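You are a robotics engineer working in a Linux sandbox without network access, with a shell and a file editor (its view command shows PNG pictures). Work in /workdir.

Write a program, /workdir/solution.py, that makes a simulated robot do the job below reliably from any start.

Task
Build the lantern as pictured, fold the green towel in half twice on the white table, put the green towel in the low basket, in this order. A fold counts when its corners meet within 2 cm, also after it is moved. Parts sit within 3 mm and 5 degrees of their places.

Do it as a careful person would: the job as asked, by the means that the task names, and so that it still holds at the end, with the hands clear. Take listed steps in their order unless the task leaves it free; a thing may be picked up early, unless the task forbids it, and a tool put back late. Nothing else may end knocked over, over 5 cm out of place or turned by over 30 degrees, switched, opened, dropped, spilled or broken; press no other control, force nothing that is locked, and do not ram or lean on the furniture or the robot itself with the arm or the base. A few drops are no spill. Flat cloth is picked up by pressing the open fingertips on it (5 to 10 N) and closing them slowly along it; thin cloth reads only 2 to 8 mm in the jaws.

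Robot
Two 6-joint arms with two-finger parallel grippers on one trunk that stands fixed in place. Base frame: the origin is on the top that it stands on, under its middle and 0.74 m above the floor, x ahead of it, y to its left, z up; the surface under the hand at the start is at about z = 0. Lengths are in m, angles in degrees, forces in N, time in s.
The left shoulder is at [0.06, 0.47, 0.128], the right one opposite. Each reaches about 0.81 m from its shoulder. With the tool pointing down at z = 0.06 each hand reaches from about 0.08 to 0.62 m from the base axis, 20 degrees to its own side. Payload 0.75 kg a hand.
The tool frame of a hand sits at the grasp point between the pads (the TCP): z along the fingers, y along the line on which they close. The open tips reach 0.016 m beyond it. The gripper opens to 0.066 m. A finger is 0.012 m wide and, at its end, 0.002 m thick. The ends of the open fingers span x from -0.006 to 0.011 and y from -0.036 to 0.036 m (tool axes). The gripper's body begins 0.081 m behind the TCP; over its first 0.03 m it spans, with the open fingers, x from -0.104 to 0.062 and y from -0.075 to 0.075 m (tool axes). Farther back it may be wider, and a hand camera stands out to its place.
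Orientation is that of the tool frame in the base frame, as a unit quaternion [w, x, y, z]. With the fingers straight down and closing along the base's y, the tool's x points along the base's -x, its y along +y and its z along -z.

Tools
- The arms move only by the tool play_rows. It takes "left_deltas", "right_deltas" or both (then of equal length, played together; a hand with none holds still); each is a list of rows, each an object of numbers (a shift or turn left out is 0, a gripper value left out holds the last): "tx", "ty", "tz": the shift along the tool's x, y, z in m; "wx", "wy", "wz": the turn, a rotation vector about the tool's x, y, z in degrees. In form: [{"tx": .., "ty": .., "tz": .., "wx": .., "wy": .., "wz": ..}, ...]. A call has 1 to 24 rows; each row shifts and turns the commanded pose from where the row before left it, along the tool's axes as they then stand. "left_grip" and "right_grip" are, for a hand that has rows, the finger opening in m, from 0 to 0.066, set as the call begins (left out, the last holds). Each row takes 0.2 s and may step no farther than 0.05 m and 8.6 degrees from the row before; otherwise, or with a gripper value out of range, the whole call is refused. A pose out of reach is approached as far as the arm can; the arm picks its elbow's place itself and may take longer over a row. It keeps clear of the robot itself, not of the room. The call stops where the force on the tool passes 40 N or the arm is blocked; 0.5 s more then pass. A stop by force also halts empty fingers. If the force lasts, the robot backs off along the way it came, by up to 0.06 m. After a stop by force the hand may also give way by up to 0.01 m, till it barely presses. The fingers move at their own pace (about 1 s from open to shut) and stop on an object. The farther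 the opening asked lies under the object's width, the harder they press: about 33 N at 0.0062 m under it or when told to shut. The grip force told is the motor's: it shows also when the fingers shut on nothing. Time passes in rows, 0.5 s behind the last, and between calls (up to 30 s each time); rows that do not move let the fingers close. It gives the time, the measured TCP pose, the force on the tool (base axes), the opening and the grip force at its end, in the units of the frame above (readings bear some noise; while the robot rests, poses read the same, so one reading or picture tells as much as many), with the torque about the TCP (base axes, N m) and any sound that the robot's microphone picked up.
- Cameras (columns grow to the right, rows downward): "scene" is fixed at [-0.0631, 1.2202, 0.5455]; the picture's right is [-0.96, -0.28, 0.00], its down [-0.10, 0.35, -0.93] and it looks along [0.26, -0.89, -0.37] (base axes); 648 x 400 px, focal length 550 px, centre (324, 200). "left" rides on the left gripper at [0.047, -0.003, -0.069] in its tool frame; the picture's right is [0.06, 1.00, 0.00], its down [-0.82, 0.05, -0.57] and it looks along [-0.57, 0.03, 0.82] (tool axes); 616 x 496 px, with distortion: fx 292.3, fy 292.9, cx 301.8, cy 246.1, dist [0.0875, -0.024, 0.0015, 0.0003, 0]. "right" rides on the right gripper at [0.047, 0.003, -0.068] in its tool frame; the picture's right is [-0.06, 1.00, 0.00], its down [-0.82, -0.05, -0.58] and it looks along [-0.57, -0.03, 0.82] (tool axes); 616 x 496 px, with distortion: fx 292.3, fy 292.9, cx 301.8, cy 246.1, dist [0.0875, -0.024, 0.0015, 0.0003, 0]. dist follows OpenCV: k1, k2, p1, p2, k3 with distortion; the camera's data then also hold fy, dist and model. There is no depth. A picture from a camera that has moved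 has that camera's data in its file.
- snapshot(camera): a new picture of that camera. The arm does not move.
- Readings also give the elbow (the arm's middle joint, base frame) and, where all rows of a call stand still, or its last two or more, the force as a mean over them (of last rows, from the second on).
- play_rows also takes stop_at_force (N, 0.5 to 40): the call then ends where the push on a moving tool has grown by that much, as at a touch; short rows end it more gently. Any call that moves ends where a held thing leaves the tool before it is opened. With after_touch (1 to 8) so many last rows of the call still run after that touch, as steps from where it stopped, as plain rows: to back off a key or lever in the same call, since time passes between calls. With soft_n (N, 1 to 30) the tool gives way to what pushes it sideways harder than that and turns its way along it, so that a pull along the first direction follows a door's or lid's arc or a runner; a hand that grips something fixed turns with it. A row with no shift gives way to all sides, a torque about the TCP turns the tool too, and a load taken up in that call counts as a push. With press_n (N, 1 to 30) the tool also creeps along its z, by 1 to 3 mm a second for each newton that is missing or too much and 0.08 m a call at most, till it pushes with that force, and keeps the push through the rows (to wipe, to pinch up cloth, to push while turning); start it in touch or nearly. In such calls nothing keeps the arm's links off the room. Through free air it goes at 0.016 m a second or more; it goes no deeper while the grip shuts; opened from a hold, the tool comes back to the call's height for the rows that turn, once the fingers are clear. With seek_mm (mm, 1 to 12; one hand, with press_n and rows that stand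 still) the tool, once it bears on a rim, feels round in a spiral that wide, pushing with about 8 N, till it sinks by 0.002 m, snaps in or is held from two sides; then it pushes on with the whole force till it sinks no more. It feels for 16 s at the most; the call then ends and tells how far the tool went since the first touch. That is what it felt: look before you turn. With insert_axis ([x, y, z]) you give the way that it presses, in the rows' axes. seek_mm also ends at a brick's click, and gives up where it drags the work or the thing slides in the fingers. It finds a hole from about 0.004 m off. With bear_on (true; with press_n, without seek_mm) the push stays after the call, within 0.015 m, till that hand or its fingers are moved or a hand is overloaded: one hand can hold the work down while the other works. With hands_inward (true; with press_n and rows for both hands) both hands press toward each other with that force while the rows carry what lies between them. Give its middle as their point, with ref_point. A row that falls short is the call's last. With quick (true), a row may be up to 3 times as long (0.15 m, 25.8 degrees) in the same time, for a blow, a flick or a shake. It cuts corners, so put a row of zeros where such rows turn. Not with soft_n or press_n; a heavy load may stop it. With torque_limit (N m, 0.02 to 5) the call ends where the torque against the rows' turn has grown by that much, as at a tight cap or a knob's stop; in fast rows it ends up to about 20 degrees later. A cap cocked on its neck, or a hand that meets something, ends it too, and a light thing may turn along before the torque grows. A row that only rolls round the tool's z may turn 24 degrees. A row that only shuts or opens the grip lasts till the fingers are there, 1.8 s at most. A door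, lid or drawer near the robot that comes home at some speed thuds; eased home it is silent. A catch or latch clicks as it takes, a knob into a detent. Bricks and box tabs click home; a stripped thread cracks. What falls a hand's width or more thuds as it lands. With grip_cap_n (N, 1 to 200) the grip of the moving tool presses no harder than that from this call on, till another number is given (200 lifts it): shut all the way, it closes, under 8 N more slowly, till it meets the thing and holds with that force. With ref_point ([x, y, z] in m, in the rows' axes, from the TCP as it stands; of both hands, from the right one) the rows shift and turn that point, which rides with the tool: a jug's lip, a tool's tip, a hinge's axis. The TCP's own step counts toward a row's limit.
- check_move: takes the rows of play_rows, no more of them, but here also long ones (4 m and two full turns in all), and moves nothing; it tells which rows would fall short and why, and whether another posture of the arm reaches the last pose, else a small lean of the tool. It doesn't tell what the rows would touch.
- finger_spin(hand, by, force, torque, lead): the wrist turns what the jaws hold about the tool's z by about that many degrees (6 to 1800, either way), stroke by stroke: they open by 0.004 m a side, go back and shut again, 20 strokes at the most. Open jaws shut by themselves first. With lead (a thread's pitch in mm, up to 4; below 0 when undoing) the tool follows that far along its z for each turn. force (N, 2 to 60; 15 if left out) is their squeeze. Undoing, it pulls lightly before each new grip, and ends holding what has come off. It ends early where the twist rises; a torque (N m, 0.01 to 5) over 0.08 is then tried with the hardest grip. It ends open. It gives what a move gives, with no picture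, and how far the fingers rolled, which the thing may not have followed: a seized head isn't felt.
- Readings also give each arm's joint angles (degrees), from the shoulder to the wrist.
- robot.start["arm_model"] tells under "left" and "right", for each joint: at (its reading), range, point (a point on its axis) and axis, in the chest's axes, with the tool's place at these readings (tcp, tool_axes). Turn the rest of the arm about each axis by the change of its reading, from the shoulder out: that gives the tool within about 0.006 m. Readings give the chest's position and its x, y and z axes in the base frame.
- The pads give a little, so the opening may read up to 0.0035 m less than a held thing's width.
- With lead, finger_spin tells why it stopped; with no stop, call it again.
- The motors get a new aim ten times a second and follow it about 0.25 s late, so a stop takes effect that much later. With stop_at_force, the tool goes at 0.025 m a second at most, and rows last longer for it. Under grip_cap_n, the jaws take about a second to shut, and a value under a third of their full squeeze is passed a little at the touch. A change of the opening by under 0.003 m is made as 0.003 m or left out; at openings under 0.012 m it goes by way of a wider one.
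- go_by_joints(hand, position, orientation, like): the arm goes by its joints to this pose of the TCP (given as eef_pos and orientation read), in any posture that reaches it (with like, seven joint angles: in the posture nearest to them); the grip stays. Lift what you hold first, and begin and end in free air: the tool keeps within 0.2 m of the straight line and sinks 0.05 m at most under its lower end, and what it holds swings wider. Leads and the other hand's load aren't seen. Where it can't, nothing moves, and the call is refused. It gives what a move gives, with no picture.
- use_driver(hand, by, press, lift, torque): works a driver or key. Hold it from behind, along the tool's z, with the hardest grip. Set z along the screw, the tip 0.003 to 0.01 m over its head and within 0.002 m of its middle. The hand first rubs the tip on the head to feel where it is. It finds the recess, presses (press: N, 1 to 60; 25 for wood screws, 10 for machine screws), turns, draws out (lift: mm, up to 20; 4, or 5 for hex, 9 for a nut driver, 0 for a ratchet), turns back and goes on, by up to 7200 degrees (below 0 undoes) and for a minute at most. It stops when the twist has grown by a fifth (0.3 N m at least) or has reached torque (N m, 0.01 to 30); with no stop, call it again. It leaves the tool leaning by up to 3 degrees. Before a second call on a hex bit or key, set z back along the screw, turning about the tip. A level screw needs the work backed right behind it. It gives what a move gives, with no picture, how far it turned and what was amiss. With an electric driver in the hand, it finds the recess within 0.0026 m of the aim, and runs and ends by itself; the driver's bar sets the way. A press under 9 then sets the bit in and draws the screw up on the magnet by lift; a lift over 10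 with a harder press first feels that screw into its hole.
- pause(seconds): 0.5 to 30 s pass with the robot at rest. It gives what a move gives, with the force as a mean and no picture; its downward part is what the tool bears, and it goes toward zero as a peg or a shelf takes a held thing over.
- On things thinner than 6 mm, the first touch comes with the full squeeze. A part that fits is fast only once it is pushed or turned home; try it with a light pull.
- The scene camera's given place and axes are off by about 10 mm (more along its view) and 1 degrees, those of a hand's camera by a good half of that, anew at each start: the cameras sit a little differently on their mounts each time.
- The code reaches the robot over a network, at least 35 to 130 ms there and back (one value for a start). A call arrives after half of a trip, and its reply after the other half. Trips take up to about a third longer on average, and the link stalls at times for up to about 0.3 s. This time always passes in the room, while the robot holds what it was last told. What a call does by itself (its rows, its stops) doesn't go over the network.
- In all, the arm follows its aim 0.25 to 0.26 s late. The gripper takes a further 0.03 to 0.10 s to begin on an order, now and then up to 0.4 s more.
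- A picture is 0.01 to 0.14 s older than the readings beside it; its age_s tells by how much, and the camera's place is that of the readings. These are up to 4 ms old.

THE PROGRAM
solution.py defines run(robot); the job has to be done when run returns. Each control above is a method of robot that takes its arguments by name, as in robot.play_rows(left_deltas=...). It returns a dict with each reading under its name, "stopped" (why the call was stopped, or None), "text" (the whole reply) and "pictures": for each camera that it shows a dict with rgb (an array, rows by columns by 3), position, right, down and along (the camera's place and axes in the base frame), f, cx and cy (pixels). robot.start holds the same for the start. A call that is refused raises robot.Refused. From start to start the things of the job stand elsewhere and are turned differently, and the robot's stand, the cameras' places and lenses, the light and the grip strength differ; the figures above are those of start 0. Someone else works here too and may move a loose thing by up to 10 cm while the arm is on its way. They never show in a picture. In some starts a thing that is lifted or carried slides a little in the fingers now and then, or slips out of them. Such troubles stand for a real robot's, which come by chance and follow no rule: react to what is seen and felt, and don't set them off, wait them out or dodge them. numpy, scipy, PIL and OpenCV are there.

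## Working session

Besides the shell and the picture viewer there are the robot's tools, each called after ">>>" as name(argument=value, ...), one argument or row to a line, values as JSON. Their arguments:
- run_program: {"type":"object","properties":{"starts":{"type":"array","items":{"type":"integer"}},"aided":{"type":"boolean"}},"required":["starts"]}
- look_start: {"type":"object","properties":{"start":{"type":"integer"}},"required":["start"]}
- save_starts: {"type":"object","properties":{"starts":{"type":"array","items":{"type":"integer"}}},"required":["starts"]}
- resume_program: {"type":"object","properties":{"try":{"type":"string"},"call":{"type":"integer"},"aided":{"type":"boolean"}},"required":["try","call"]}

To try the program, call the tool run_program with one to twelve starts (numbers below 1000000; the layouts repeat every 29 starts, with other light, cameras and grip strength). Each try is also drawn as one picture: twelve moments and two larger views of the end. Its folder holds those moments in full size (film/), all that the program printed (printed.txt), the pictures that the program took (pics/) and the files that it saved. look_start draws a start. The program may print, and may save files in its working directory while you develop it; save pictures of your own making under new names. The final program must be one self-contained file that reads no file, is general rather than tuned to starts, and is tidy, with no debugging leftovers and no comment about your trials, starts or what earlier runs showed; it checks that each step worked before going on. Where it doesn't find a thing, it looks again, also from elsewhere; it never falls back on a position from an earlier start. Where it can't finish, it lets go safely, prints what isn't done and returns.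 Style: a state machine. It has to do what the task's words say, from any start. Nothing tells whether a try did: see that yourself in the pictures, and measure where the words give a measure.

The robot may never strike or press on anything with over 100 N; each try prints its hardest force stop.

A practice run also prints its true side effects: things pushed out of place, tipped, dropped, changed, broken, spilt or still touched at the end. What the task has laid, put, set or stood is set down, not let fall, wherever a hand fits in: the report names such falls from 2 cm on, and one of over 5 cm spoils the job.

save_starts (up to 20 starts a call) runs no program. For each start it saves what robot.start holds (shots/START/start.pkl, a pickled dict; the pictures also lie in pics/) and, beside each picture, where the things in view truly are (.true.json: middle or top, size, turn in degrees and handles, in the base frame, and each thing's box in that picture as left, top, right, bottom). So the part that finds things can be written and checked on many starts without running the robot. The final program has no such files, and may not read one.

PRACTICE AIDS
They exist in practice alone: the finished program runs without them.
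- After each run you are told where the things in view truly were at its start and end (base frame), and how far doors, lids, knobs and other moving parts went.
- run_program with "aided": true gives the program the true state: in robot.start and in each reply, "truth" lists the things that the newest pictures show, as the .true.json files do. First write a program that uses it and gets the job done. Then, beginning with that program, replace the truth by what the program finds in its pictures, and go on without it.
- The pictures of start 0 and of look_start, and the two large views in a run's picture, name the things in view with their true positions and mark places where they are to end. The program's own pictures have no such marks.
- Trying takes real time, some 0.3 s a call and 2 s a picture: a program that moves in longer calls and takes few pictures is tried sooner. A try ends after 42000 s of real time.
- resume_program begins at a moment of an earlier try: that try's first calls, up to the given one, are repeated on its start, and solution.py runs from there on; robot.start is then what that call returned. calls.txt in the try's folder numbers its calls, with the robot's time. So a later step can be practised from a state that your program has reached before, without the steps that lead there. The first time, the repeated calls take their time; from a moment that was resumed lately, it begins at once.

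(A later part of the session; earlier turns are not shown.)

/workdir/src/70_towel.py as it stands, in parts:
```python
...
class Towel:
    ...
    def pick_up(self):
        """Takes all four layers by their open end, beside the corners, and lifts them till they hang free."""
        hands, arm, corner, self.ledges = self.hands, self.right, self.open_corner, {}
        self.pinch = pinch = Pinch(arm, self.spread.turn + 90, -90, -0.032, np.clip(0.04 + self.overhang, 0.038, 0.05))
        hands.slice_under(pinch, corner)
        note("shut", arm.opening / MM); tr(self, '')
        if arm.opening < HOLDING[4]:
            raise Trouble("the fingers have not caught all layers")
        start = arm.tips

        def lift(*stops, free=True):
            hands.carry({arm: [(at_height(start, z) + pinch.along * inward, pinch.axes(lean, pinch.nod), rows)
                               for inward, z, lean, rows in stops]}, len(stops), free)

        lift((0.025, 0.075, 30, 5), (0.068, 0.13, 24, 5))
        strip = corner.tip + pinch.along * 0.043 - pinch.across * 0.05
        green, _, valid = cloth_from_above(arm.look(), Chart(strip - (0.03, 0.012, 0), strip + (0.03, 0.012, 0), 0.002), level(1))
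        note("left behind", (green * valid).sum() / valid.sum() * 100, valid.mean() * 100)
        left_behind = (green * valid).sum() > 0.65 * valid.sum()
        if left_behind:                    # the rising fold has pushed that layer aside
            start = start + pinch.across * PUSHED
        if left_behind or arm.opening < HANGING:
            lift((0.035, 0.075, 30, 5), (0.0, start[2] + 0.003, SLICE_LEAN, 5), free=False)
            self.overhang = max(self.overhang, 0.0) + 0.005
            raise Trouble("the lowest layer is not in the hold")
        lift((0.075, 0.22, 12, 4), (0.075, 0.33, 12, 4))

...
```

```bash
cd /workdir && cat src/50_lantern.py
```

```text
# ---------------------------------------------------------------- building the lantern

SEAT = {FOOT: 0.0, CUP: 0.024, TEALIGHT: 0.0287, GLASS: 0.024, BAND: 0.024, CROWN: 0.088}    # above the table
MOUTH = {FOOT: 0.0, CUP: 0.030, TEALIGHT: 0.038, GLASS: 0.030, BAND: 0.094, CROWN: 0.094}   # where it enters
# Where the fingertips take each part: how far ahead of them its axis is, their height on it and its width there.
# The band is wider than the jaws open, so it is taken by a chord.
GRIP = {FOOT: (0.0, 0.025, 0.055), CUP: (0.0, 0.008, 0.045), TEALIGHT: (0.0, 0.010, 0.038),
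        GLASS: (0.0, 0.050, 0.062), BAND: (0.019, 0.003, 0.065), CROWN: (0.0, 0.008, 0.064)}
BAND_SQUEEZE = 0.0626                                      # a harder grip would shoot it out of the jaws
GRIP_FORCE = {TEALIGHT: 20}                                # its foil cup takes no hard grip
CLEAR_HEIGHT = 0.135

# Looks over the left arm's side of the table: bearing, reach, height, yaw from the bearing, lean.
SURVEY = [(-35, 0.33, 0.23, 0, 15), (-65, 0.33, 0.23, 0, 10), (-75, 0.17, 0.22, -15, -3), (-35, 0.16, 0.22, 0, -3),
          (5, 0.17, 0.22, 10, -3), (0, 0.33, 0.23, 0, 15), (-5, 0.36, 0.21, -75, 10), (-25, 0.44, 0.20, -110, 5),
          (-55, 0.42, 0.20, 80, 10), (-65, 0.30, 0.19, 60, 20)]
SURVEY_AGAIN = [(-45, 0.42, 0.2, 20, 10), (-20, 0.42, 0.2, 0, 10), (5, 0.42, 0.2, 10, 10), (25, 0.28, 0.22, 0, 5),
                (-15, 0.25, 0.2, 30, 0), (-55, 0.24, 0.2, -30, 0), (-70, 0.38, 0.2, -50, 5), (-80, 0.26, 0.2, -45, 5),
                (-40, 0.30, 0.2, 150, 0), (-60, 0.44, 0.2, 0, 5)]


def hand_hull(opening):
    """Points on the outside of the hand, tool frame."""
    half = opening / 2 / MM
    fingers = [(x + (x - 2.5) * share * 1.3, side * (half + 3 + 19 * share), 16 - 44 * share)
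               for x in (-6, 2.5, 11) for side in (1, -1) for share in (0, 0.25, 0.5, 1, 1.5)]
    body = [(x, y, -81) for x in (-35, 0, 35) for y in (-75, -40, 0, 40, 75)]
    ends = [(x, y, z) for x, z in ((-104, -140), (-104, -81), (-70, -81), (45, -52), (66, -62)) for y in (-25, 0, 25)]
    return np.array(fingers + body + ends) * MM


def clearance(points, posts):
    """Least distance of points from upright posts (x, y, radius, height)."""
    aside = np.linalg.norm(points[:, None, :2] - posts[:, :2], axis=2) - posts[:, 2]
    above = points[:, 2:] - posts[:, 3]
    return np.where((aside > 0) & (above > 0), np.hypot(aside, above), np.maximum(aside, above)).min()


def is_lying(part):
    return part.tilt() > 45


class Lantern:
    """The left arm's work: it finds the parts and fits them together one by one."""

    def __init__(self, rig):
        self.rig, self.arm = rig, rig.left
        self.places = {}                   # where each loose part, and the foot, stands
        self.fitted = []                   # parts that sit on the foot
        self.views, self.ground = [], None
        self.held = None                   # pose of the part in the hand, tool frame
        self.taken_at = None               # the hand's pose when it took that part
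        self.width, self.lean, self.tries = 0.0, 0.0, 0
        self.blocked = []                  # poses that the hand set out for and did not get down to
        self.tilt = np.eye(3)              # of the part in turn, if it lies askew or on its side
        self.stood_at = None               # where that part last stood upright on the table
        self.foot_lost = self.part_lost = False

    def stack(self, foot=None):
        foot = self.places[FOOT] if foot is None else foot
        return {shape: Pose(foot + UP * SEAT[shape]) for shape in [FOOT] + self.fitted}

    def standing(self, but=None):
        things = {**{shape: Pose(place) for shape, place in self.places.items()}, **self.stack()}
        return {shape: pose for shape, pose in things.items() if shape is not but}

    def look_around(self, stations, turn=0):
        views = []
        for bearing, reach, height, yaw, lean in stations:
            place = at_height(self.arm.shoulder + direction(bearing) * reach, height)
            self.arm.travel(Pose(place, hand_axes(bearing + yaw + turn, lean)), CLEAR_HEIGHT, OPEN)
            views.append(self.arm.look())
        return views

    def sightings_in(self, views, slack):
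        for view in views:
            view.place()
        found = [sight(view, shape, Pose(place), self.standing(but=shape), slack, least=0.72)
                 for view in views for shape, place in self.places.items()]
        return [s for s in found if s and s.extent > 0.4 and colour_fits(s)]

    def survey(self, turn):
        """Finds all parts, with every look turned aside by so much, and calibrates the left arm on them."""
        views = self.look_around(SURVEY, turn)
        self.arm.get_to_know_camera(views)
        for slack, stations in ((0.06, []), (0.015, []), (0.015, SURVEY_AGAIN)):
            views += self.look_around(stations, turn)
            for view in views:
                view.place()
            sightings = agreed([s for view in views for s in spot_parts(view, PARTS, slack)], 1.2 * slack)
            if len(sightings) < 6:
                raise Trouble("hardly any of the lantern's parts are in sight")
            self.places = calibrate([self.arm], sightings, {})
            if slack < 0.05 and len(self.places) == len(PARTS):
                self.views = views
                return
        raise Trouble("some of the lantern's parts are not in sight")

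    def calibrate_other_arm(self, arm):
        """The right arm looks at the same parts, so that both arms agree on where things are."""
        nearest = sorted(self.places.values(), key=lambda place: place[1])
        views = []
        for i, (bearing, reach, height, twist) in enumerate([(55, 0.33, 0.25, 0), (70, 0.45, 0.17, -35), (62, 0.56, 0.24, 35),
                                                             (50, 0.52, 0.27, -30), (72, 0.55, 0.16, 30), (65, 0.42, 0.30, 0),
                                                             (72, 0.37, 0.17, 30)]):
            place = at_height(arm.shoulder + direction(bearing) * reach, height)
            pose = arm.viewpoint(place, nearest[i % 3], twist)
            if arm.reaches(pose):
                arm.go(pose, OPEN)
                views.append(arm.look())
        arm.get_to_know_camera(views)
        for view in views:
            view.place()
        sightings = [s for view in views for s in spot_parts(view, PARTS, 0.08)]
        sightings = [s for s in sightings if length(s.pose.p - self.places[s.shape]) < 0.11]
        if len(sightings) < 3:
            raise Trouble("the right hand does not see the lantern's parts")
        calibrate([arm], sightings, self.places)
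        sightings = self.sightings_in(self.views + views, 0.01)
        self.places.update(calibrate([self.arm, arm], sightings, {}))
        for view in self.views:
            view.place()
        self.ground = Ground(self.views, self.places, self.arm.shoulder)

    def gripping(self, shape, part, yaw, lean):
        """The hand's pose when it holds a part that has this pose; yaw and lean count as if the part stood upright."""
        ahead, height, _ = GRIP[shape]
        height += 0.004 * np.sin(np.radians(abs(lean)))
        return part.shifted(-UP * 0.007 * is_lying(part)) * tips_at(UP * height - direction(yaw) * ahead, hand_axes(yaw, lean))

    def opening_for(self, shape):
        return min(OPEN, GRIP[shape][2] + 0.012)

    def rated_ways(self, shape, part, yaws, leans, headroom=0.06):
        """The yaws and leans at which the hand can take a part that has this pose, rated by their ease and the room round it."""
        posts = [(*pose.p[:2], other.radius, pose.p[2] + other.height) for other, pose in self.standing(but=shape).items()
                 if length((pose.p - part.p)[:2]) > 0.015]
        base = self.arm.shoulder[:2]
        posts = np.array(posts + [(*base, 0.11, 0.012), (*base, 0.06, 0.2), (0, 0, 0.05, 0.5)])
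        hull, bearing = hand_hull(self.opening_for(shape)), self.arm.bearing(part.p)
        ways = []
        for lean in leans:
            for yaw in yaws:
                pose = self.gripping(shape, part, yaw, lean)
                joints = [self.arm.joints_for(p, margin=5) for p in (pose, pose.shifted(UP * headroom))]
                if all(q is not None and 36 < q[2] < 155 for q in joints):      # bent any farther, the arm meets itself
                    points = pose.outward(hull)
                    aside = self.ground.chart.lookup(self.ground.room, points)
                    room = min(clearance(points, posts), 0.02) + min(aside.min(), 0.01)
                    if is_lying(part):     # the hand leans far, and what is low of it needs a wide berth
                        room += min((aside + 0.2 * points[:, 2]).min(), 0.05)
                    awkward = 0.7 * abs(lean + 10) if shape is BAND else (0.5 if lean < 0 else 0.2) * abs(lean)
                    awkward += sum(4 for tried in self.blocked if length(tried.p - pose.p) < 0.02 and length(tried.R - pose.R) < 0.5)
                    ways.append((room / MM - awkward - 0.04 * abs(wrapped(yaw - bearing)), yaw, lean))
        return ways

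    def best_way(self, shape, part, leans, headroom=0.06, pitch=10):
        """The best of yaws that lie `pitch` apart; each new try turns them on, so that the fingers meet other spots."""
        bearing, widest = self.arm.bearing(part.p), 160 if shape is BAND else 130
        turns = wrapped(np.arange(0, 360, pitch) + 0.4 * pitch * self.tries - bearing)
        ways = self.rated_ways(shape, part, bearing + turns[np.abs(turns) < widest], leans, headroom)
        if not ways:
            raise Trouble(f"the {shape.name} is out of reach")
        return max(ways)[1:]

    def way_to_lying(self, shape, part):
        """The end of a lying part that is to be its foot, and the yaw and lean that let the hand stand it up."""
        ways = []
        for end in (part, Pose(part.outward(UP * shape.height), tipped(-part.R[:, 2]))):
            for side, lean in np.ndindex(2, 4):
                yaw, lean = heading(end.R[:, 2]) + 180 * side, (40 + 5 * lean) * (1 - 2 * side)
                if self.rated_ways(shape, Pose(self.stood_at), self.arm.bearing(self.stood_at) + np.arange(-120, 121, 20), [lean]):
                    remote = length(end.p - self.stood_at) / 0.008         # a thing topples away from where it stood
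                    ways += [(merit - remote, *way, end) for merit, *way in self.rated_ways(shape, end, [yaw], [lean])]
        if not ways:
            raise Trouble(f"the {shape.name} lies out of reach")
        return max(ways, key=lambda way: way[0])[1:]

    def find_foot(self, view, slack, in_hand=None):
        """Sights the foot under the parts that sit on it; a large slack searches the table round about."""
        def others(foot):
            things = {**self.standing(), **self.stack(foot), **(in_hand or {})}
            return {shape: pose for shape, pose in things.items() if shape is not FOOT}

        place = self.places[FOOT]
        if slack > 0.02:
            place = search_table(view, FOOT, Pose(place), others(place), slack).p
        found = sight(view, FOOT, Pose(place), others(place), min(slack, 0.012), least=0.75)
        if found and found.extent > 0.2 and abs(found.pose.p[2]) < 0.006:
            self.places[FOOT], self.foot_lost = found.pose.p, False
            note("foot", found.pose.p / MM, found)
            return True
        return False

    def find_loose(self, view, shape):
        """Searches the table round the part's last place, away from the other parts."""
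        others = self.standing(but=shape)
        found = sight(view, shape, search_table(view, shape, Pose(self.places[shape]), {}, 0.12), others, 0.006, least=0.55)
        if not found or found.extent < 0.5 or abs(found.pose.p[2]) > shape.doubt or not colour_fits(found):
            return False
        if any(length((found.at_level(0) - pose.p)[:2]) < 0.8 * (shape.radius + other.radius) for other, pose in others.items()):
            return False
        self.places[shape] = found.at_level(0)
        return True

    def look_for(self, shape):
        """Looks for a part that is not where it was: from near by, then from all over."""
        arm, was = self.arm, self.places[shape]
        stations = sorted(SURVEY + SURVEY_AGAIN, key=lambda s: length(
            (arm.shoulder + direction(s[0]) * s[1] + direction(s[0] + s[3]) * 0.08 - was)[:2]))
        self.tilt, self.part_lost = np.eye(3), False
        for station in stations:
            view, = self.look_around([station])
            found = [s for s in spot_parts(view, PARTS, max(0.012, shape.doubt)) if s.shape is shape]
            if found:
                self.places[shape] = found[0].at_level(0)
            if self.find_foot(view, 0.12) if shape is FOOT else found or self.find_loose(view, shape):
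                return
            lying = shape is GLASS and spot_lying(view, shape)
            if lying:
                self.places[shape], self.tilt = lying.p, lying.R
                note("lying", lying.p / MM, heading(lying.R[:, 2]))
                return
        self.part_lost = True
        raise Trouble(f"the {shape.name} is not in sight")

    def carry(self, shape, goal):
        """Takes the held part to a pose: round the other things rather than over them, and no higher than it takes."""
        arm, things, hull = self.arm, self.standing(but=shape), hand_hull(self.arm.opening)
        start, end = (at_height((pose * self.held).p, 0) for pose in (arm.target, goal))
        ways = []
        for aside in (0.0, 0.04, -0.04, 0.08, -0.08, 0.12, -0.12):
            bend = np.cross(UP, unit(end - start)) * aside
            way = np.vstack([np.linspace(start, (start + end) / 2 + bend, 10), np.linspace((start + end) / 2 + bend, end, 10)])
            gaps = {other: np.linalg.norm(way[:, :2] - pose.p[:2], axis=1).min() for other, pose in things.items()}
            height = max([0.02] + [things[other].p[2] + other.height for other in things if gaps[other] < 0.17]) + 0.022 + GRIP[shape][1]
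            free = min([0.01] + [gaps[other] - other.radius - shape.radius for other in self.places if other not in (shape, FOOT)])
            poses = [arm.target.toward(goal, share).shifted(bend * (1 - abs(2 * share - 1))) for share in (0.25, 0.5, 0.75)]
            room = min(0.025, *(self.ground.chart.lookup(self.ground.room, pose.outward(hull)).min() for pose in poses))
            middle = arm.above(poses[1], height)
            if not aside or arm.reaches(middle):
                ways.append((free + room - 0.15 * abs(aside), height, [middle] if aside else []))
        _, height, stops = max(ways, key=lambda way: way[0])
        for pose in stops + [goal]:
            arm.travel(pose, height)

    def site(self):
        """Where to build: a spot with room round it, in easy reach and well away from the towel."""
        spots = self.ground.chart.points().reshape(-1, 3)
        reach = np.linalg.norm(spots[:, :2] - self.arm.shoulder[:2], axis=1)
        gaps = np.min([np.linalg.norm(spots - place, axis=1) - shape.radius
                       for shape, place in self.places.items() if shape is not FOOT], axis=0) - FOOT.radius
        room = self.ground.room.ravel()
        merit = (2 * np.minimum(gaps, 0.045) + np.minimum(spots[:, 1] - self.ground.towel_side, 0.29) + np.minimum(room, 0.12)
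                 - 0.3 * np.maximum(np.abs(reach - 0.32) - 0.05, 0))
        staying = np.linalg.norm(spots - self.places[FOOT], axis=1) < 0.005
        usable = (gaps > 0.015) & (room > 0.07) & (self.ground.bare_room.ravel() > 0.03) & (0.2 < reach) & (reach < 0.45)
        return spots[np.where(staying, merit + 0.015, np.where(usable, merit, -1)).argmax()]

    def pick(self, shape):
        arm, part = self.arm, Pose(self.places[shape], self.tilt)
        level, askew = part.p[2] if part.p[2] > 0.01 else 0.0, part.tilt() > 1
        self.tries += 1
        if is_lying(part):
            yaw, self.lean, part = self.way_to_lying(shape, part)
            over = UP * (shape.radius + 0.015)
        else:
            yaw, self.lean = self.best_way(shape, part, range(-20, 36, 5), pitch=22.5 if shape is BAND else 10)
            over = part.R[:, 2] * (shape.height - GRIP[shape][1] + 0.004)
        back = -direction(yaw) * (0.005 if shape is BAND else 0.0)       # the band is nudged into the jaws
        least = 0.42 if shape is BAND else 0.55                          # its inside mirrors the table
        lookout = self.gripping(shape, part.shifted(over), yaw, self.lean) * Pose([0.012, 0, -0.045])
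        self.blocked.append(self.gripping(shape, part, yaw, self.lean))
        arm.travel(lookout, CLEAR_HEIGHT, self.opening_for(shape))
        for slack in (0.012, 0.003):
            found = sight(arm.look(), shape, part, self.standing(but=shape), slack, lean=4 if askew else 0.3, least=least)
            if not found:
                self.look_for(shape)
                raise Trouble(f"the {shape.name} has been moved")
            ray = found.pose.p - found.view.camera.p
            place = found.pose.p + ray * (np.clip(found.pose.p[2], level - 0.002, level + 0.004) - found.pose.p[2]) / ray[2]
            part = Pose(place, tipped(found.pose.R[:, 2] * [1, 1, not is_lying(part)]) if askew else part.R)
            hover = self.gripping(shape, part.shifted(over + back), yaw, self.lean)
            note("pick", shape.name, yaw, self.lean, place / MM, found)
            for attempt in range(6):
                miss = (hover.outward(TIPS) - arm.tips) @ about_z(yaw)
                if length(miss) < 0.002 and abs(miss[1]) < max(0.0005, (self.opening_for(shape) - GRIP[shape][2]) / 5):
                    break
                arm.play(arm.ease_down(hover, 0.005))
                if slack > 0.01:
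                    break
        self.places[shape], self.tilt = place, part.R
        self.stood_at = self.stood_at if level else place
        grip = self.gripping(shape, part, yaw, self.lean)
        arm.move(grip.shifted(back), grip.shifted(-1.4 * back), step=0.003, free=False)
        for attempt in range(3):
            high = arm.tips[2] - grip.outward(TIPS)[2]
            if abs(high) < 0.001:
                break
            if high > 0.005:
                raise Trouble(f"the fingers do not get down beside the {shape.name}")
            arm.move(arm.target.shifted(-UP * high), step=0.001, free=False)
        self.blocked.pop()
        if shape is BAND:
            place = self.places[BAND] = at_height(arm.tips + direction(yaw) * GRIP[BAND][0], place[2])
        arm.hold_still(6, grip=BAND_SQUEEZE if shape is BAND else 0, grip_cap_n=GRIP_FORCE.get(shape, 200))
        self.held, self.taken_at, self.width = arm.pose.inverse() * Pose(place, part.R), arm.target, arm.opening
        note("gripped", arm.opening / MM, (arm.pose.p - arm.target.p) / MM, arm.force)
        if abs(arm.opening - GRIP[shape][2]) > (0.0008 if shape is BAND else 0.005):
            raise Trouble(f"the fingers have missed the {shape.name}")
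        arm.move(arm.target.shifted(unit(over) * 0.04), step=0.01)
        self.measure_held(shape, arm.look(), 0.005, 4 if askew else 1.5)

    def is_holding(self):
        least = BAND_SQUEEZE + 0.0006 if self.width > BAND_SQUEEZE + 0.0015 else max(0.03, self.width - 0.003)
        return self.held is not None and least < self.arm.opening < self.width + 0.002

    def measure_held(self, shape, view, slack=0.004, lean=1.5):
        found = sight(view, shape, view.tool * self.held, self.standing(but=shape), slack, lean, least=0.45)
        if not found or not self.is_holding():
            raise Trouble(f"the {shape.name} is not held as it should be")
        self.held = view.tool.inverse() * found.pose
        note("held", self.held.p / MM, found.pose.R[:2, 2] * 57.3, found, self.arm.opening / MM)

    def measure_seat(self, shape, view, slack):
        """The lantern's axis at table level, from the outlines of the foot and the glass; None if neither shows."""
        in_hand = {shape: view.tool * self.held}
        seen = self.find_foot(view, slack, in_hand)
        found = [self.places[FOOT]] if seen else []
        foot, things = self.places[FOOT], {**self.standing(), **in_hand}
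        glass = GLASS in self.fitted and sight(view, GLASS, things.pop(GLASS), things, least=0.6)
        if glass and glass.extent > 0.2:
            ray = glass.pose.outward(UP * GLASS.height) - view.camera.p
            rim = view.camera.p + ray * (foot[2] + SEAT[GLASS] + GLASS.height - view.camera.p[2]) / ray[2]
            note("glass", rim / MM, glass)
            if length((rim - foot)[:2]) < 0.004:
                found.append(at_height(rim, foot[2]))
        return np.mean(found, axis=0) if found else None

    def upright(self, yaw):
        """The hand's axes that have the held part upright."""
        R = hand_axes(yaw, self.lean)
        return turned(np.degrees(np.cross(R @ self.held.R[:, 2], UP))) @ R

    def holding_at(self, place, R):
        return Pose(place - R @ self.held.p, R)

    def let_go(self, shape):
        arm = self.arm
        start = arm.target.shifted(UP * np.clip(arm.pose.p[2] - arm.target.p[2], 0.0, 0.01))
        if length(start.p - arm.target.p) > 0.001:
            arm.move(start.shifted(-UP * 0.0005), free=False)
        for attempt in range(3):
            arm.hold_still(3, grip=self.opening_for(shape))
            if arm.opening > self.opening_for(shape) - (0.0005 if shape is BAND else 0.003):
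                break
            arm.hold_still(2, grip=arm.opening - 0.005)        # the gripper ignores an order that changes too little
        self.held = None
        away = -unit(at_height(start.R[:, 2] - start.R[:, 0], 0))
        if shape is BAND:
            start = start.shifted(away * 0.025 + UP * 0.002)
        arm.move(start, start.shifted(UP * 0.02), start.shifted(UP * 0.05 + away * 0.001 * max(self.lean, 0)), step=0.006)

    def put_back(self, shape):
        """Frees the hand; a part that it still holds goes back where it was taken."""
        arm = self.arm
        arm.hold_still(1)
        if self.is_holding() and length(arm.target.p - self.taken_at.p) > 0.003:
            self.carry(shape, self.taken_at.shifted(UP * 0.02))
            arm.move(self.taken_at, step=0.004, free=False)
        self.let_go(shape)

    def set_down(self, shape, place):
        arm = self.arm
        R = self.upright(self.best_way(shape, Pose(place), [self.lean])[0])
        self.carry(shape, self.holding_at(place + UP * 0.02, R))
        self.measure_held(shape, arm.look())
        arm.move(self.holding_at(place - UP * 0.003, R), step=0.003, free=False)
        self.places[shape], self.tilt = at_height((arm.pose * self.held).p, 0), np.eye(3)
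        self.let_go(shape)

    def lookouts(self, shape, view):
        """Poses near that of the view from which the foot should show beside the held part, the best first."""
        rated = []
        for shift in Chart((-0.12, -0.12), (0.13, 0.13), 0.06).points(0.05).reshape(-1, 3):
            pose = view.tool.shifted(shift)
            if self.arm.reaches(pose) and self.ground.chart.lookup(self.ground.room, pose.p[None]) > 0.08:
                things = {**self.stack(self.places[FOOT] - shift), shape: view.tool * self.held}
                outline = Outline(view, FOOT, things.pop(FOOT), things)
                shown = view.shows(outline.pixels).sum() if len(outline.pixels) else 0
                rated.append((shown / outline.whole - 1.5 * length(shift), pose))
        return [pose for _, pose in sorted(rated, key=lambda entry: -entry[0])[:4]]

    def carry_to_lantern(self, shape):
        """Brings the held part over the lantern, also if that has been moved; gives the hand's yaw and the axis."""
        arm = self.arm
        top = max(SEAT[other] + other.height for other in self.stack())
        for attempt in range(3):
            foot = self.places[FOOT]
            yaw, _ = self.best_way(shape, Pose(foot + UP * SEAT[shape]), [self.lean], top + 0.03 - SEAT[shape])
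            self.carry(shape, self.holding_at(foot + UP * (top + 0.02), self.upright(yaw)))
            view = arm.look()
            self.measure_held(shape, view)
            if self.find_foot(view, 0.012, {shape: view.tool * self.held}):
                return yaw, self.places[FOOT]
            for lookout in self.lookouts(shape, view):
                arm.go(lookout)
                view = arm.look()
                if self.find_foot(view, 0.12, {shape: view.tool * self.held}):
                    break
            else:
                break
            if length(self.places[FOOT] - foot) < 0.01:
                return yaw, self.places[FOOT]
        self.foot_lost = True
        raise Trouble("the foot is not where it was")

    def fit(self, shape):
        """Pecks at the seat, in a widening search, till the part goes in; then lowers it home."""
        arm = self.arm
        yaw, axis = self.carry_to_lantern(shape)
        hover = max(MOUTH[shape] + 0.004, *(SEAT[other] + other.height for other in self.stack()))
        hover += 0.016 if shape is TEALIGHT else 0.0           # any lower, its outline mingles with the cup's
        nudge = np.zeros(3)

        def height():
            return (arm.pose * self.held).p[2] - axis[2]

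        for attempt in range(12):
            R = self.upright(yaw)
            arm.play(arm.ease_down(self.holding_at(axis + nudge + UP * hover, R), 0.005))
            view = arm.look()
            self.measure_held(shape, view)
            nudge = 0.5 * nudge - 0.6 * at_height((arm.pose * self.held).p - axis, 0)
            measured = self.measure_seat(shape, view, 0.003)
            axis = axis if measured is None else measured
            aim = axis + nudge + direction(137.5 * attempt) * 0.0008 * np.sqrt(max(0, attempt - 1))
            arm.play(arm.ease_down(self.holding_at(aim + UP * (MOUTH[shape] - 0.005), R), 0.010), free=False)
            note("peck", ((arm.pose * self.held).p - axis - UP * MOUTH[shape]) / MM, arm.force)
            if height() > MOUTH[shape] - 0.002:
                continue
            for depth in (0.004, 0.007):
                arm.move(self.holding_at(aim + UP * (SEAT[shape] - depth), R), step=0.003, free=False)
                note("down", ((arm.pose * self.held).p - axis - UP * SEAT[shape]) / MM, arm.force, arm.opening / MM)
                if height() > SEAT[shape] - depth + 0.0015:
                    break
            else:
                self.foot_lost = True
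                raise Trouble(f"the {shape.name} meets no seat")
            if not self.is_holding():
                raise Trouble(f"the {shape.name} has slipped")
            if height() < SEAT[shape] + 0.0015:
                self.let_go(shape)
                return
        raise Trouble(f"the {shape.name} does not go in")

    def band_shows(self, view):
        """Whether the lower end of the glass, seen from the side, is covered by something dark."""
        foot = self.places[FOOT]
        spokes = np.array([direction(heading(view.camera.p - foot) + angle) for angle in range(-50, 51, 5)])
        band, glass = (np.median([sample(view.light, view.project(foot + spokes * radius + UP * (SEAT[BAND] + z)))[:, 0] for z in heights])
                       for radius, heights in ((BAND.radius, (0.012, 0.014)), (GLASS.radius, (0.024, 0.03))))
        note("band", band * 100, glass * 100)
        return band < 0.5 * glass

    def is_seated(self, shape):
        """Looks whether the part sits in its place; one that lies askew on the lantern is noted as loose there."""
        arm = self.arm
        for turn in (None, 0, 50, -50):
            if turn is not None:
                yaw = arm.bearing(self.places[FOOT]) + turn
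                back, height = (0.11, 0.09) if shape is BAND else (0.05, 0.15)
                pose = arm.viewpoint(self.places[FOOT] - direction(yaw) * back + UP * height, self.places[FOOT] + UP * SEAT[shape])
                if not arm.reaches(pose, pose.shifted(UP * 0.06)):
                    continue
                arm.travel(pose, CLEAR_HEIGHT)
            elif shape is BAND:
                continue
            view = arm.look()
            if not self.find_foot(view, 0.006, {shape: Pose(self.places[FOOT] + UP * SEAT[shape])}):
                continue
            if shape is BAND:
                return self.band_shows(view)
            seat = self.places[FOOT] + UP * SEAT[shape]
            askew = (Pose(seat + UP * 0.005 + direction(angle) * 0.003, tipped(UP - direction(angle) * 0.25))
                     for angle in range(0, 360, 45))
            found = (sight(view, shape, Pose(seat), self.standing(but=shape), 0.004, lean=3, least=0.65)
                     or clearest(sight(view, shape, guess, self.standing(but=shape), 0.004, lean=5, least=0.75) for guess in askew))
            note("after", found and (found.pose.p - seat) / MM, found and found.pose.tilt(), found)
            if found and found.extent > 0.3 and found.pose.p[2] > seat[2] - 0.003 and (shape is GLASS or colour_fits(found)):
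                if length((found.pose.p - seat)[:2]) < 0.004 and found.pose.p[2] < seat[2] + 0.0025 and found.pose.tilt() < 4:
                    return True
                if turn is not None:
                    self.places[shape], self.tilt = found.pose.p, tipped(found.pose.R[:, 2])
                    return False
        return False

    def accept(self, shape):
        self.fitted.append(shape)
        self.tilt = np.eye(3)
        del self.places[shape]
```

```bash
cd /workdir && cat src/40_parts.py
```

```text
# ---------------------------------------------------------------- finding the lantern's parts

class Shape:
    """A part as a solid of revolution. Walls and rims are (radius, height) in mm; a negative radius faces inward."""

    def __init__(self, name, colour, outer, rims, inner=((0, 0),), glossy=False):
        self.name, self.colour, self.rims, self.glossy = name, np.array(colour), np.array(rims) * MM, glossy
        outer, inner = np.array(outer) * MM, np.array(inner) * MM
        self.radius, self.height = outer.max(0)
        self.doubt = 0.00033 / self.radius         # how much too high or low it may seem to stand
        self.levels = np.unique(np.r_[np.arange(0, self.height, MM), outer[:, 1], inner[:, 1]])
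        self.outer, self.inner = (np.interp(self.levels, wall[:, 1], wall[:, 0]) for wall in (outer, inner))

    def met_at(self, eye, points):
        """How far along the way from the eye to each point the solid is first met; infinite where it is not."""
        rays = points - eye
        share = (self.levels - eye[2]) / rays[:, 2:]
        radius = np.hypot(eye[0] + rays[:, :1] * share, eye[1] + rays[:, 1:2] * share)
        return np.where((self.inner <= radius) & (radius <= self.outer) & (share > 0), share, np.inf).min(1)

    def silhouette(self, eye):
        """Points on the outline as seen from the eye, with the directions along it and away from the solid."""
        spokes = np.array([direction(angle) for angle in range(0, 360, 4)])
        points = [spokes * abs(radius) + UP * height for radius, height in self.rims]
        away = [spokes * np.sign(radius) for radius, _ in self.rims]
        along = [np.cross(UP, spokes)] * len(self.rims)
        if self.height > 2 * self.radius and length(eye[:2]) > self.radius:
            heights = np.arange(0.003, self.height - 0.002, 0.0025)[:, None]
            for side in (1, -1):
                spoke = direction(heading(eye) + side * np.degrees(np.arccos(self.radius / length(eye[:2]))))
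                points.append(spoke * self.radius + UP * heights)
                away.append(spoke + 0 * heights)
                along.append(UP + 0 * heights)
        points, along, away = map(np.vstack, (points, along, away))
        free = np.isinf(self.met_at(eye, points + away * 0.0002))
        keep = free | (self is TEALIGHT)           # its wax also stands out against its own metal side
        return points[keep], along[keep], away[keep], free[keep]


# Colours are red, green, blue and coolness; the last tells wax and bright brass from the white table.
TABLE_COLOUR, BROWN = np.array([0.85, 0.85, 0.85, 1.0]), (0.08, 0.04, 0.02, 0.3)
FOOT = Shape("foot", BROWN, [(44, 0), (44, 5.5), (30, 14), (30, 17), (37, 21), (37, 24), (27.6, 24.1), (27.6, 30)],
             [(44, 0), (44, 5.5), (37, 24), (27.6, 30)], [(0, 24), (23.2, 24.1)])
CUP = Shape("cup", (1.0, 0.55, 0.4, 0.22), [(22.5, 0), (22.5, 14)], [(22.5, 0), (22.5, 14)], [(0, 4), (19.7, 4.1)],
            glossy=True)
TEALIGHT = Shape("tealight", (1.0, 0.95, 0.85, 0.6), [(18.4, 0), (18.4, 16.6)], [(18.4, 16.6)])
GLASS = Shape("glass", (0.32, 0.12, 0.06, 0.3), [(31, 0), (31, 70)], [(31, 0), (31, 70)], glossy=True)
BAND = Shape("band", BROWN, [(35, 0), (35, 16)], [(35, 0), (35, 16), (-31.7, 0), (-31.7, 16)], [(31.7, 0)])
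CROWN = Shape("crown", BROWN, [(27.3, 0), (27.3, 5.9), (32, 6), (32, 16.6), (21.5, 25)],
              [(27.3, 0), (32, 6), (32, 16.6), (21.5, 25)], [(13, 0)])
PARTS = (FOOT, CUP, TEALIGHT, GLASS, BAND, CROWN)


class Outline:
    """The edges that a part should show in a view, and the colour in which each stands out from what is behind it."""

    def __init__(self, view, shape, pose, others, close=False):
        points, along, away, free = shape.silhouette(pose.inward(view.camera.p))
        behind, nearest = np.tile(TABLE_COLOUR, (len(points), 1)), np.full(len(points), np.inf)
        for other, place in others.items():
            met = other.met_at(place.inward(view.camera.p), place.inward(pose.outward(points + away * MM)))
            behind[met < nearest], nearest = other.colour, np.minimum(met, nearest)
        step = (behind - shape.colour) / (np.minimum(behind, shape.colour) + 0.06) * (free | np.isinf(nearest))[:, None]
        pixels, ahead, beside = (view.project(pose.outward(points + 0.0001 * shift)) for shift in (0, along, away))
        normals = unit(ahead - pixels)[:, ::-1] * [1, -1]
        normals *= np.sign(((beside - pixels) * normals).sum(1, keepdims=True))
        if close and shape is TEALIGHT:            # brightness gives a finer edge, but may rise or fall there
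            outside, inside = (sample(view.light, pixels + side * 2.5 * normals)[:, 1] for side in (1, -1))
            clear = np.abs(outside - inside) > 0.12 * inside
            step[clear] = np.outer(np.sign(outside - inside), [0, 0.6, 0, 0])[clear]
        strongest = np.eye(4)[np.abs(step).argmax(1)]
        keep = (nearest > 1) & (np.abs(step).max(1) > 0.3)
        self.whole = len(points)
        self.points, self.pixels, self.normals = points[keep], pixels[keep], normals[keep]
        self.mix, self.strength = (strongest * np.sign(step))[keep], np.abs(step).max(1)[keep]


class Sighting:
    """A part's outline fitted to a picture."""

    def __init__(self, view, shape, pose, match, extent):
        self.view, self.shape, self.pose = view, shape, pose
        self.match = match                 # share of the visible outline that lies on edges
        self.extent = extent               # share of the whole outline that does
        self.in_camera = view.camera.inverse() * pose

    def at_level(self, z):
        """The part's place if it stands on this level; its distance is what a picture tells least well."""
        ray = self.pose.outward(UP * self.shape.height / 2) - self.view.camera.p
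        return self.pose.p + ray * (z - self.pose.p[2]) / ray[2]


def best_shift(view, shape, guess, others, shifts, pitch):
    """The guess moved by that one of the shifts at which the outline matches the picture best."""
    outline = Outline(view, shape, guess, others)
    every = slice(None, None, len(outline.points) // 45 + 1)
    normals, mix = outline.normals[every], outline.mix[every]
    pixels = view.project(guess.outward(outline.points[every]) + shifts[:, None])
    reach = max(2.5, 0.8 * pitch * view.focal[0] / length(guess.p - view.camera.p))
    outside, inside = ((sample(view.channels, pixels + side * reach * normals) * mix).sum(2) for side in (1, -1))
    step = np.log((np.abs(outside) + 0.04) / (np.abs(inside) + 0.04)) * mix.sum(1) / np.log1p(outline.strength[every])
    shown = view.shows(pixels)
    return guess.shifted(shifts[((np.clip(step, -0.7, 0.7) * shown).sum(1) / (shown.sum(1) + 6)).argmax()])


def search_table(view, shape, guess, others, slack):
    if len(Outline(view, shape, guess, others).points) < 14:
        return guess
    return best_shift(view, shape, guess, others, Chart((-slack, -slack), (slack, slack), 0.003).points().reshape(-1, 3), 0.003)


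def search_near(view, shape, guess, others, slack):
    ray = guess.p - view.camera.p
    pixel = length(ray) / view.focal[0]
    across = unit(np.cross(ray, view.camera.R[:, 1]))
    aside = np.linspace(-slack, slack, min(2 * int(slack / pixel / 2.5) + 3, 41))
    deeper = np.linspace(-1.5 * slack, 1.5 * slack, 2 * int(slack / pixel * shape.radius / length(ray) / 2) + 3)
    grid = np.stack(np.meshgrid(aside, aside, deeper), -1).reshape(-1, 3)
    shifts = grid @ np.array([across, np.cross(across, unit(ray)), unit(ray)])
    return best_shift(view, shape, guess, others, shifts, aside[1] - aside[0])


def sight(view, shape, guess, others=None, slack=0.0, lean=0.3, least=0.6):
    """Fits a part near a guessed pose that may be off by `slack` and tilted by `lean`; None if it is not there."""
    others = others or {}
    middle = view.camera.inward(guess.p)
    if middle[2] < 0.5 * length(middle) or len(Outline(view, shape, guess, others).points) < 14:
        return None
    start = pose = search_near(view, shape, guess, others, slack) if slack else guess
    prior, change = np.array([1 / 6, 1 / 6, 1 / 6, 1 / lean, 1 / lean]), np.zeros(5)

    def placed(change):
        return start * Pose.of(np.r_[change, 0])

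    for reach in (6, 4, 2, 2):
        outline = Outline(view, shape, pose, others, close=reach == 2)
        if len(outline.points) < 14:
            return None
        found, contrast = find_steps(view.channels, outline.pixels, outline.normals, outline.mix, reach)
        found -= outline.normals * outline.mix[:, 3:]          # a colour spreads by about a pixel
        shown = view.shows(outline.pixels) & view.shows(found)
        good = shown & (contrast > (0.008 if shape.glossy else 0.04) * outline.strength)

        def gaps(change):
            return ((view.project(placed(change).outward(outline.points)) - found) * outline.normals).sum(1)

        misfit = gaps(change)
        slopes = np.stack([(gaps(change + 0.01 * axis) - misfit) / 0.01 for axis in np.eye(5)], 1)
        step = np.zeros(5)
        for scale in (reach, reach / 2, reach / 3, reach / 4):
            weights = good / (1 + ((misfit + slopes @ step) / scale) ** 2)
            step = -np.linalg.solve(slopes.T * weights @ slopes + np.diag(prior ** 2),
                                    slopes.T @ (weights * misfit) + prior ** 2 * change)
        change = change + step
        pose = placed(change)
    hits = (good & (np.abs(gaps(change)) < 0.6 + 0.0003 * view.focal[0] / middle[2])).sum()
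    if hits < 14 or hits < least * shown.sum():
        return None
    return Sighting(view, shape, pose, hits / shown.sum(), hits / outline.whole)


def is_warm(light):
    return light[..., 0] > 1.6 * light[..., 2] + 0.004


def is_amber(light):
    return (light[..., 0] > 0.13) & (light[..., 0] > 2.5 * light[..., 1])


def colour_fits(sighting):
    """Whether the picture has the part's colour where the fitted part is, and not where it is open."""
    view, shape, pose = sighting.view, sighting.shape, sighting.pose
    if shape is GLASS:                     # from above only its rim shows the colour
        ring = np.array([direction(angle) for angle in range(0, 360, 10)])
        rim = view.project(pose.outward(ring * 0.95 * shape.radius + UP * shape.height))
        if np.mean(is_amber(sample(view.light, rim)) & view.shows(rim)) > 0.5:
            return True
    points = np.array([direction(angle) * share * shape.radius + UP * shape.height * 0.8
                       for share in np.linspace(0.1, 0.95, 12) for angle in range(0, 360, 20)])
    pixels = view.project(pose.outward(points))
    shown = view.shows(pixels)
    solid = np.isfinite(shape.met_at(pose.inward(view.camera.p), points))[shown]
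    light = sample(view.light, pixels)[shown]
    if solid.sum() < 12:
        return False
    red, green, blue = np.median(light[solid], axis=0)
    if shape is TEALIGHT:
        return red > 0.2 and 0.55 * red < blue < red and np.std(light[:, 1]) < 0.3 * green
    if shape is GLASS:                     # much of it may only mirror the room
        return np.mean(is_amber(light)) > 0.2
    if np.mean(is_warm(light) == solid) < 0.8:
        return False
    if shape is CUP:
        return green > 0.035 and green > 5 * blue and red < 2.7 * green
    return red < 0.17


def patches(view, shapes):
    """For each patch in the view that has the colour and size of one of these parts: the part and where its middle would be."""
    chart = Chart(view.camera.p - 0.6, view.camera.p + 0.6, 0.003)
    image, valid = view.from_above(chart, 0.015)
    red, blue = image[..., 0], image[..., 2]
    warm = cv2.morphologyEx(np.uint8(is_warm(image) & valid), cv2.MORPH_CLOSE, disc(2))
    bright = blurred(red, 1.5)
    waxy = (blurred(blue, 1.0) < 0.88 * blurred(red, 1.0)) & (blue > 0.65 * red) & (blue > 0.25)
    pale = np.uint8((waxy | (bright > 1.08 * cv2.morphologyEx(bright, cv2.MORPH_OPEN, disc(11)) + 0.03) & (blue > 0.4)) & valid)
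    for mask, kinds in ((warm, set(shapes) - {TEALIGHT}), (cv2.erode(pale, disc(3)), set(shapes) & {TEALIGHT})):
        for contour in cv2.findContours(mask, cv2.RETR_EXTERNAL, cv2.CHAIN_APPROX_NONE)[0]:
            (column, row), radius = cv2.minEnclosingCircle(contour)
            ray = at_height(chart.place([row, column]), 0.015) - view.camera.p
            yield {shape: view.camera.p + ray * (shape.height / 2 - view.camera.p[2]) / ray[2] for shape in kinds
                   if (0.2 if shape is TEALIGHT else 0.6) < radius * chart.step / shape.radius < (3.2 if shape is GLASS else 1.8)}


def clearest(sightings):
    return max(filter(None, sightings), key=lambda s: s.match + 0.2 * s.extent, default=None)


def spot_parts(view, shapes, slack):
    """Sightings of these parts, standing anywhere on the table in the view."""
    sightings = []
    for patch in patches(view, shapes):
        found = [sight(view, shape, Pose(at_height(middle, 0)), slack=0.015 + 0.2 * slack, least=0.72) for shape, middle in patch.items()]
        sightings.append(clearest(s for s in found if s and s.extent > 0.45 and abs(s.pose.p[2]) < slack and colour_fits(s)))
    return list(filter(None, sightings))


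def spot_lying(view, shape):
    """The pose of a tall part that lies on its side in the view, or None."""
    found = [sight(view, shape, Pose(at_height(patch[shape], shape.radius) - axis * shape.height / 2, tipped(axis)),
                   slack=0.012, lean=8, least=0.72)
             for patch in patches(view, [shape]) if patch for axis in map(direction, range(0, 180, 15))]
    best = clearest(s for s in found if s and s.extent > 0.6 and abs(s.pose.tilt() - 90) < 8
                    and abs(s.pose.outward(UP * shape.height / 2)[2] - shape.radius) < 0.012 and colour_fits(s))
    return best and Pose(at_height(best.pose.p, shape.radius), tipped(at_height(best.pose.R[:, 2], 0)))


def agreed(sightings, within):
    """Of the sightings of each part, those that agree best on where it stands."""
    kept = []
    for shape in PARTS:
        own = [s for s in sightings if s.shape is shape]
        groups = [[s for s in own if length(s.pose.p - middle.pose.p) < within] for middle in own]
        kept += max(groups, key=lambda group: sum(s.match * s.extent for s in group), default=[])
    return kept


def calibrate(arms, sightings, known):
    """Fits the arms' errors so that all sightings of a part meet on the table; gives the parts' places."""
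    shapes = [shape for shape in PARTS if shape not in known and any(s.shape is shape for s in sightings)]
    views = list({id(s.view): s.view for s in sightings}.values())
    spread = np.tile([3, 3, 3, 3, 3, 3, 2, 2, 2, 0.3, 0.3, 0.3], len(arms))
    middles = np.array([s.in_camera.outward(UP * s.shape.height / 2) for s in sightings])
    ranges = np.linalg.norm(middles, axis=1)
    radii = np.array([s.shape.radius * s.view.focal[0] for s in sightings]) / ranges
    weights = np.array([min(1.0, s.extent + 0.1) ** 2 for s in sightings])[:, None]

    def unpack(values):
        errors = dict(zip(arms, values[:len(spread)].reshape(-1, 12)))
        places = values[len(spread):-1].reshape(-1, 2) * MM
        return errors, {**known, **{shape: at_height(xy, 0) for shape, xy in zip(shapes, places)}}

    def misfit(values):
        errors, places = unpack(values)
        cameras = {id(v): v.arm.true_pose(v.joints, errors[v.arm]) * v.arm.mount for v in views}
        expected = np.array([cameras[id(s.view)].inward(places[s.shape] + UP * s.shape.height / 2) for s in sightings])
        aside = (unit(expected) - unit(middles)) / 0.003
        size = (np.log(np.linalg.norm(expected, axis=1) / ranges) * radii - values[-1]) / 0.4
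        return np.r_[(np.c_[aside, size] * weights).ravel(), values[:len(spread)] / spread, values[-1] / 0.3]

    start = [np.median([s.pose.p[:2] for s in sightings if s.shape is shape], axis=0) / MM for shape in shapes]
    values = np.concatenate([arm.errors for arm in arms] + start + [[0.0]])
    for loss, scale in (("soft_l1", 3.0), ("cauchy", 2.0)):
        fit = least_squares(misfit, values, loss=loss, f_scale=scale, max_nfev=25)
        values = fit.x
    errors, places = unpack(values)
    for arm in arms:
        arm.errors = errors[arm]
    return places


def is_green(light):
    return (light[..., 1] > 1.22 * light[..., 0]) & (light[..., 1] > 1.08 * light[..., 2]) & (light[..., 1] > 0.04)


class Ground:
    """A map of the table round the parts: where it is bare, and where other things stand."""

    def __init__(self, views, parts, shoulder):
        self.chart = chart = Chart((-0.1, -0.2), (0.8, 0.85), 0.005)
        points = chart.points()
        seen, bare, green = np.zeros((3, *chart.shape))
        for view in views:
            covered = np.zeros((view.height, view.width), np.uint8)
            for shape, place in parts.items():
                hull = [place + direction(angle) * (shape.radius + 0.012) + UP * height
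                        for angle in range(0, 360, 20) for height in (0, shape.height)]
                if view.camera.inward(place)[2] > 0.1:
                    cv2.fillConvexPoly(covered, cv2.convexHull(np.int32(view.project(np.array(hull)))), 1)
            pixels = view.project(points)
            light = sample(view.light, pixels)
            valid = view.shows(pixels) & (sample(covered, pixels) == 0) & (np.linalg.norm(points - view.camera.p, axis=2) < 0.62)
            seen += valid
            bare += valid & (light.min(2) > 0.3) & (light.min(2) > 0.75 * light.max(2))
            green += valid & is_green(light)
        towel = cv2.morphologyEx(np.uint8(green > 0.5 * seen), cv2.MORPH_OPEN, disc(2))
        self.towel_side = points[towel > 0, 1].max(initial=chart.low[1])
        taken = (bare + green < 0.7 * seen) & (cv2.dilate(towel, disc(3)) == 0)
        base = np.linalg.norm(points[..., :2] - shoulder[:2], axis=2) < 0.14
        taken = cv2.morphologyEx(np.uint8(taken & ~base), cv2.MORPH_OPEN, np.ones((2, 2)))
        self.room = (cv2.distanceTransform(1 - taken, cv2.DIST_L2, 5) - cv2.distanceTransform(taken, cv2.DIST_L2, 5)) * chart.step
        self.bare_room = cv2.distanceTransform(np.uint8((seen > 0) & (taken == 0) & ~base), cv2.DIST_L2, 5) * chart.step
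```

```bash
cd /workdir && sed -i 's/pinch.across \* PUSHED/pinch.across * 0.008/' src/70_towel.py && cat dev/t_bk.py && cat dev/lib.py | head -60 && sed -n 1,201p src/60_cloth.py | grep -n "def find_basket" 
```

```text
import sys,glob,re; sys.path.insert(0,'/workdir/dev')
from v import *
for f in sorted(glob.glob('/workdir/runs/227_*/notes.txt')+glob.glob('/workdir/runs/209_*/notes.txt')):
    r=f.split('/')[-2]; t=open(f).read()
    if '== lay_in' not in t: continue
    ns=[int(x) for x in re.findall(r'# (\d+)',t.split('== lay_in')[1].split('==')[0])]
    if len(ns)<3: continue
    b=[float(x) for x in re.findall(r'-?\d+\.\d*',[l for l in t.split('== lay_in')[0].split('\n') if l.startswith('basket')][-1])]
    m=np.array(b[:3])*MM; vs=[loadv(r,n) for n in ns]; out=[]
    for s,k in (([0],3),([1],3),([2],3),([1,2],4)):
        g=find_basket([vs[i] for i in s],m,k,b[3]+np.arange(-30,31,1.5)); out.append('%s %.1f'%(np.round((g.middle-m)[:2]/MM),g.turn-b[3]) if g else 'None')
    print(r,*out,sep=' | ')
"""Loads src/* as a module-like namespace for offline work."""
import glob,pickle,sys,numpy as np
for _f in sorted(glob.glob('/workdir/src/*.py')):
    exec(compile(open(_f).read(),_f,'exec'),globals())
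np.set_printoptions(precision=2,suppress=True,linewidth=200)
class FakeRobot:
    def __init__(s,n): s.start=pickle.load(open(f'/workdir/shots/{n%29}/start.pkl','rb'))
def rgb8(v,gain=0.8): return np.ascontiguousarray((np.clip(v.light*gain,0,1)**(1/2.2)*255).astype(np.uint8)[...,::-1])
def overlay(v,items,others=None,zoom=3,size=None):
    """items: [(shape,pose)] -> rotated crop round the first"""
    im=cv2.resize(rgb8(v),None,fx=zoom,fy=zoom,interpolation=cv2.INTER_CUBIC); box=None
    for sh,p in items:
        o=Outline(v,sh,p,{k:q for k,q in (others or {}).items() if k is not sh}); ok=v.shows(o.pixels)
        for q,k in zip(o.pixels,ok): cv2.circle(im,tuple(np.int32((q+0.5)*zoom*8-4)),8,(0,255,0) if k else (255,0,0),-1,cv2.LINE_AA,3)
        if box is None: box=(o.pixels.min(0)+o.pixels.max(0))/2; half=size or max(60,int(np.ptp(o.pixels,axis=0).max()*0.65))
    c=cv2.getRectSubPix(im,(2*half*zoom,2*half*zoom),tuple(map(float,box*zoom)))
    return cv2.resize(cv2.rotate(c,cv2.ROTATE_180),(400,400),interpolation=cv2.INTER_AREA)
def tiles(ims,cols=4,name='/workdir/out/m.png'):
    ims=list(ims); ims+=[np.zeros_like(ims[0])]*(-len(ims)%cols)
    cv2.imwrite(name,np.vstack([np.hstack(ims[i:i+cols]) for i in range(0,len(ims),cols)]))
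176:def find_basket(views, near, sides_needed, turns=np.arange(-90, 90, 1.5)):
```

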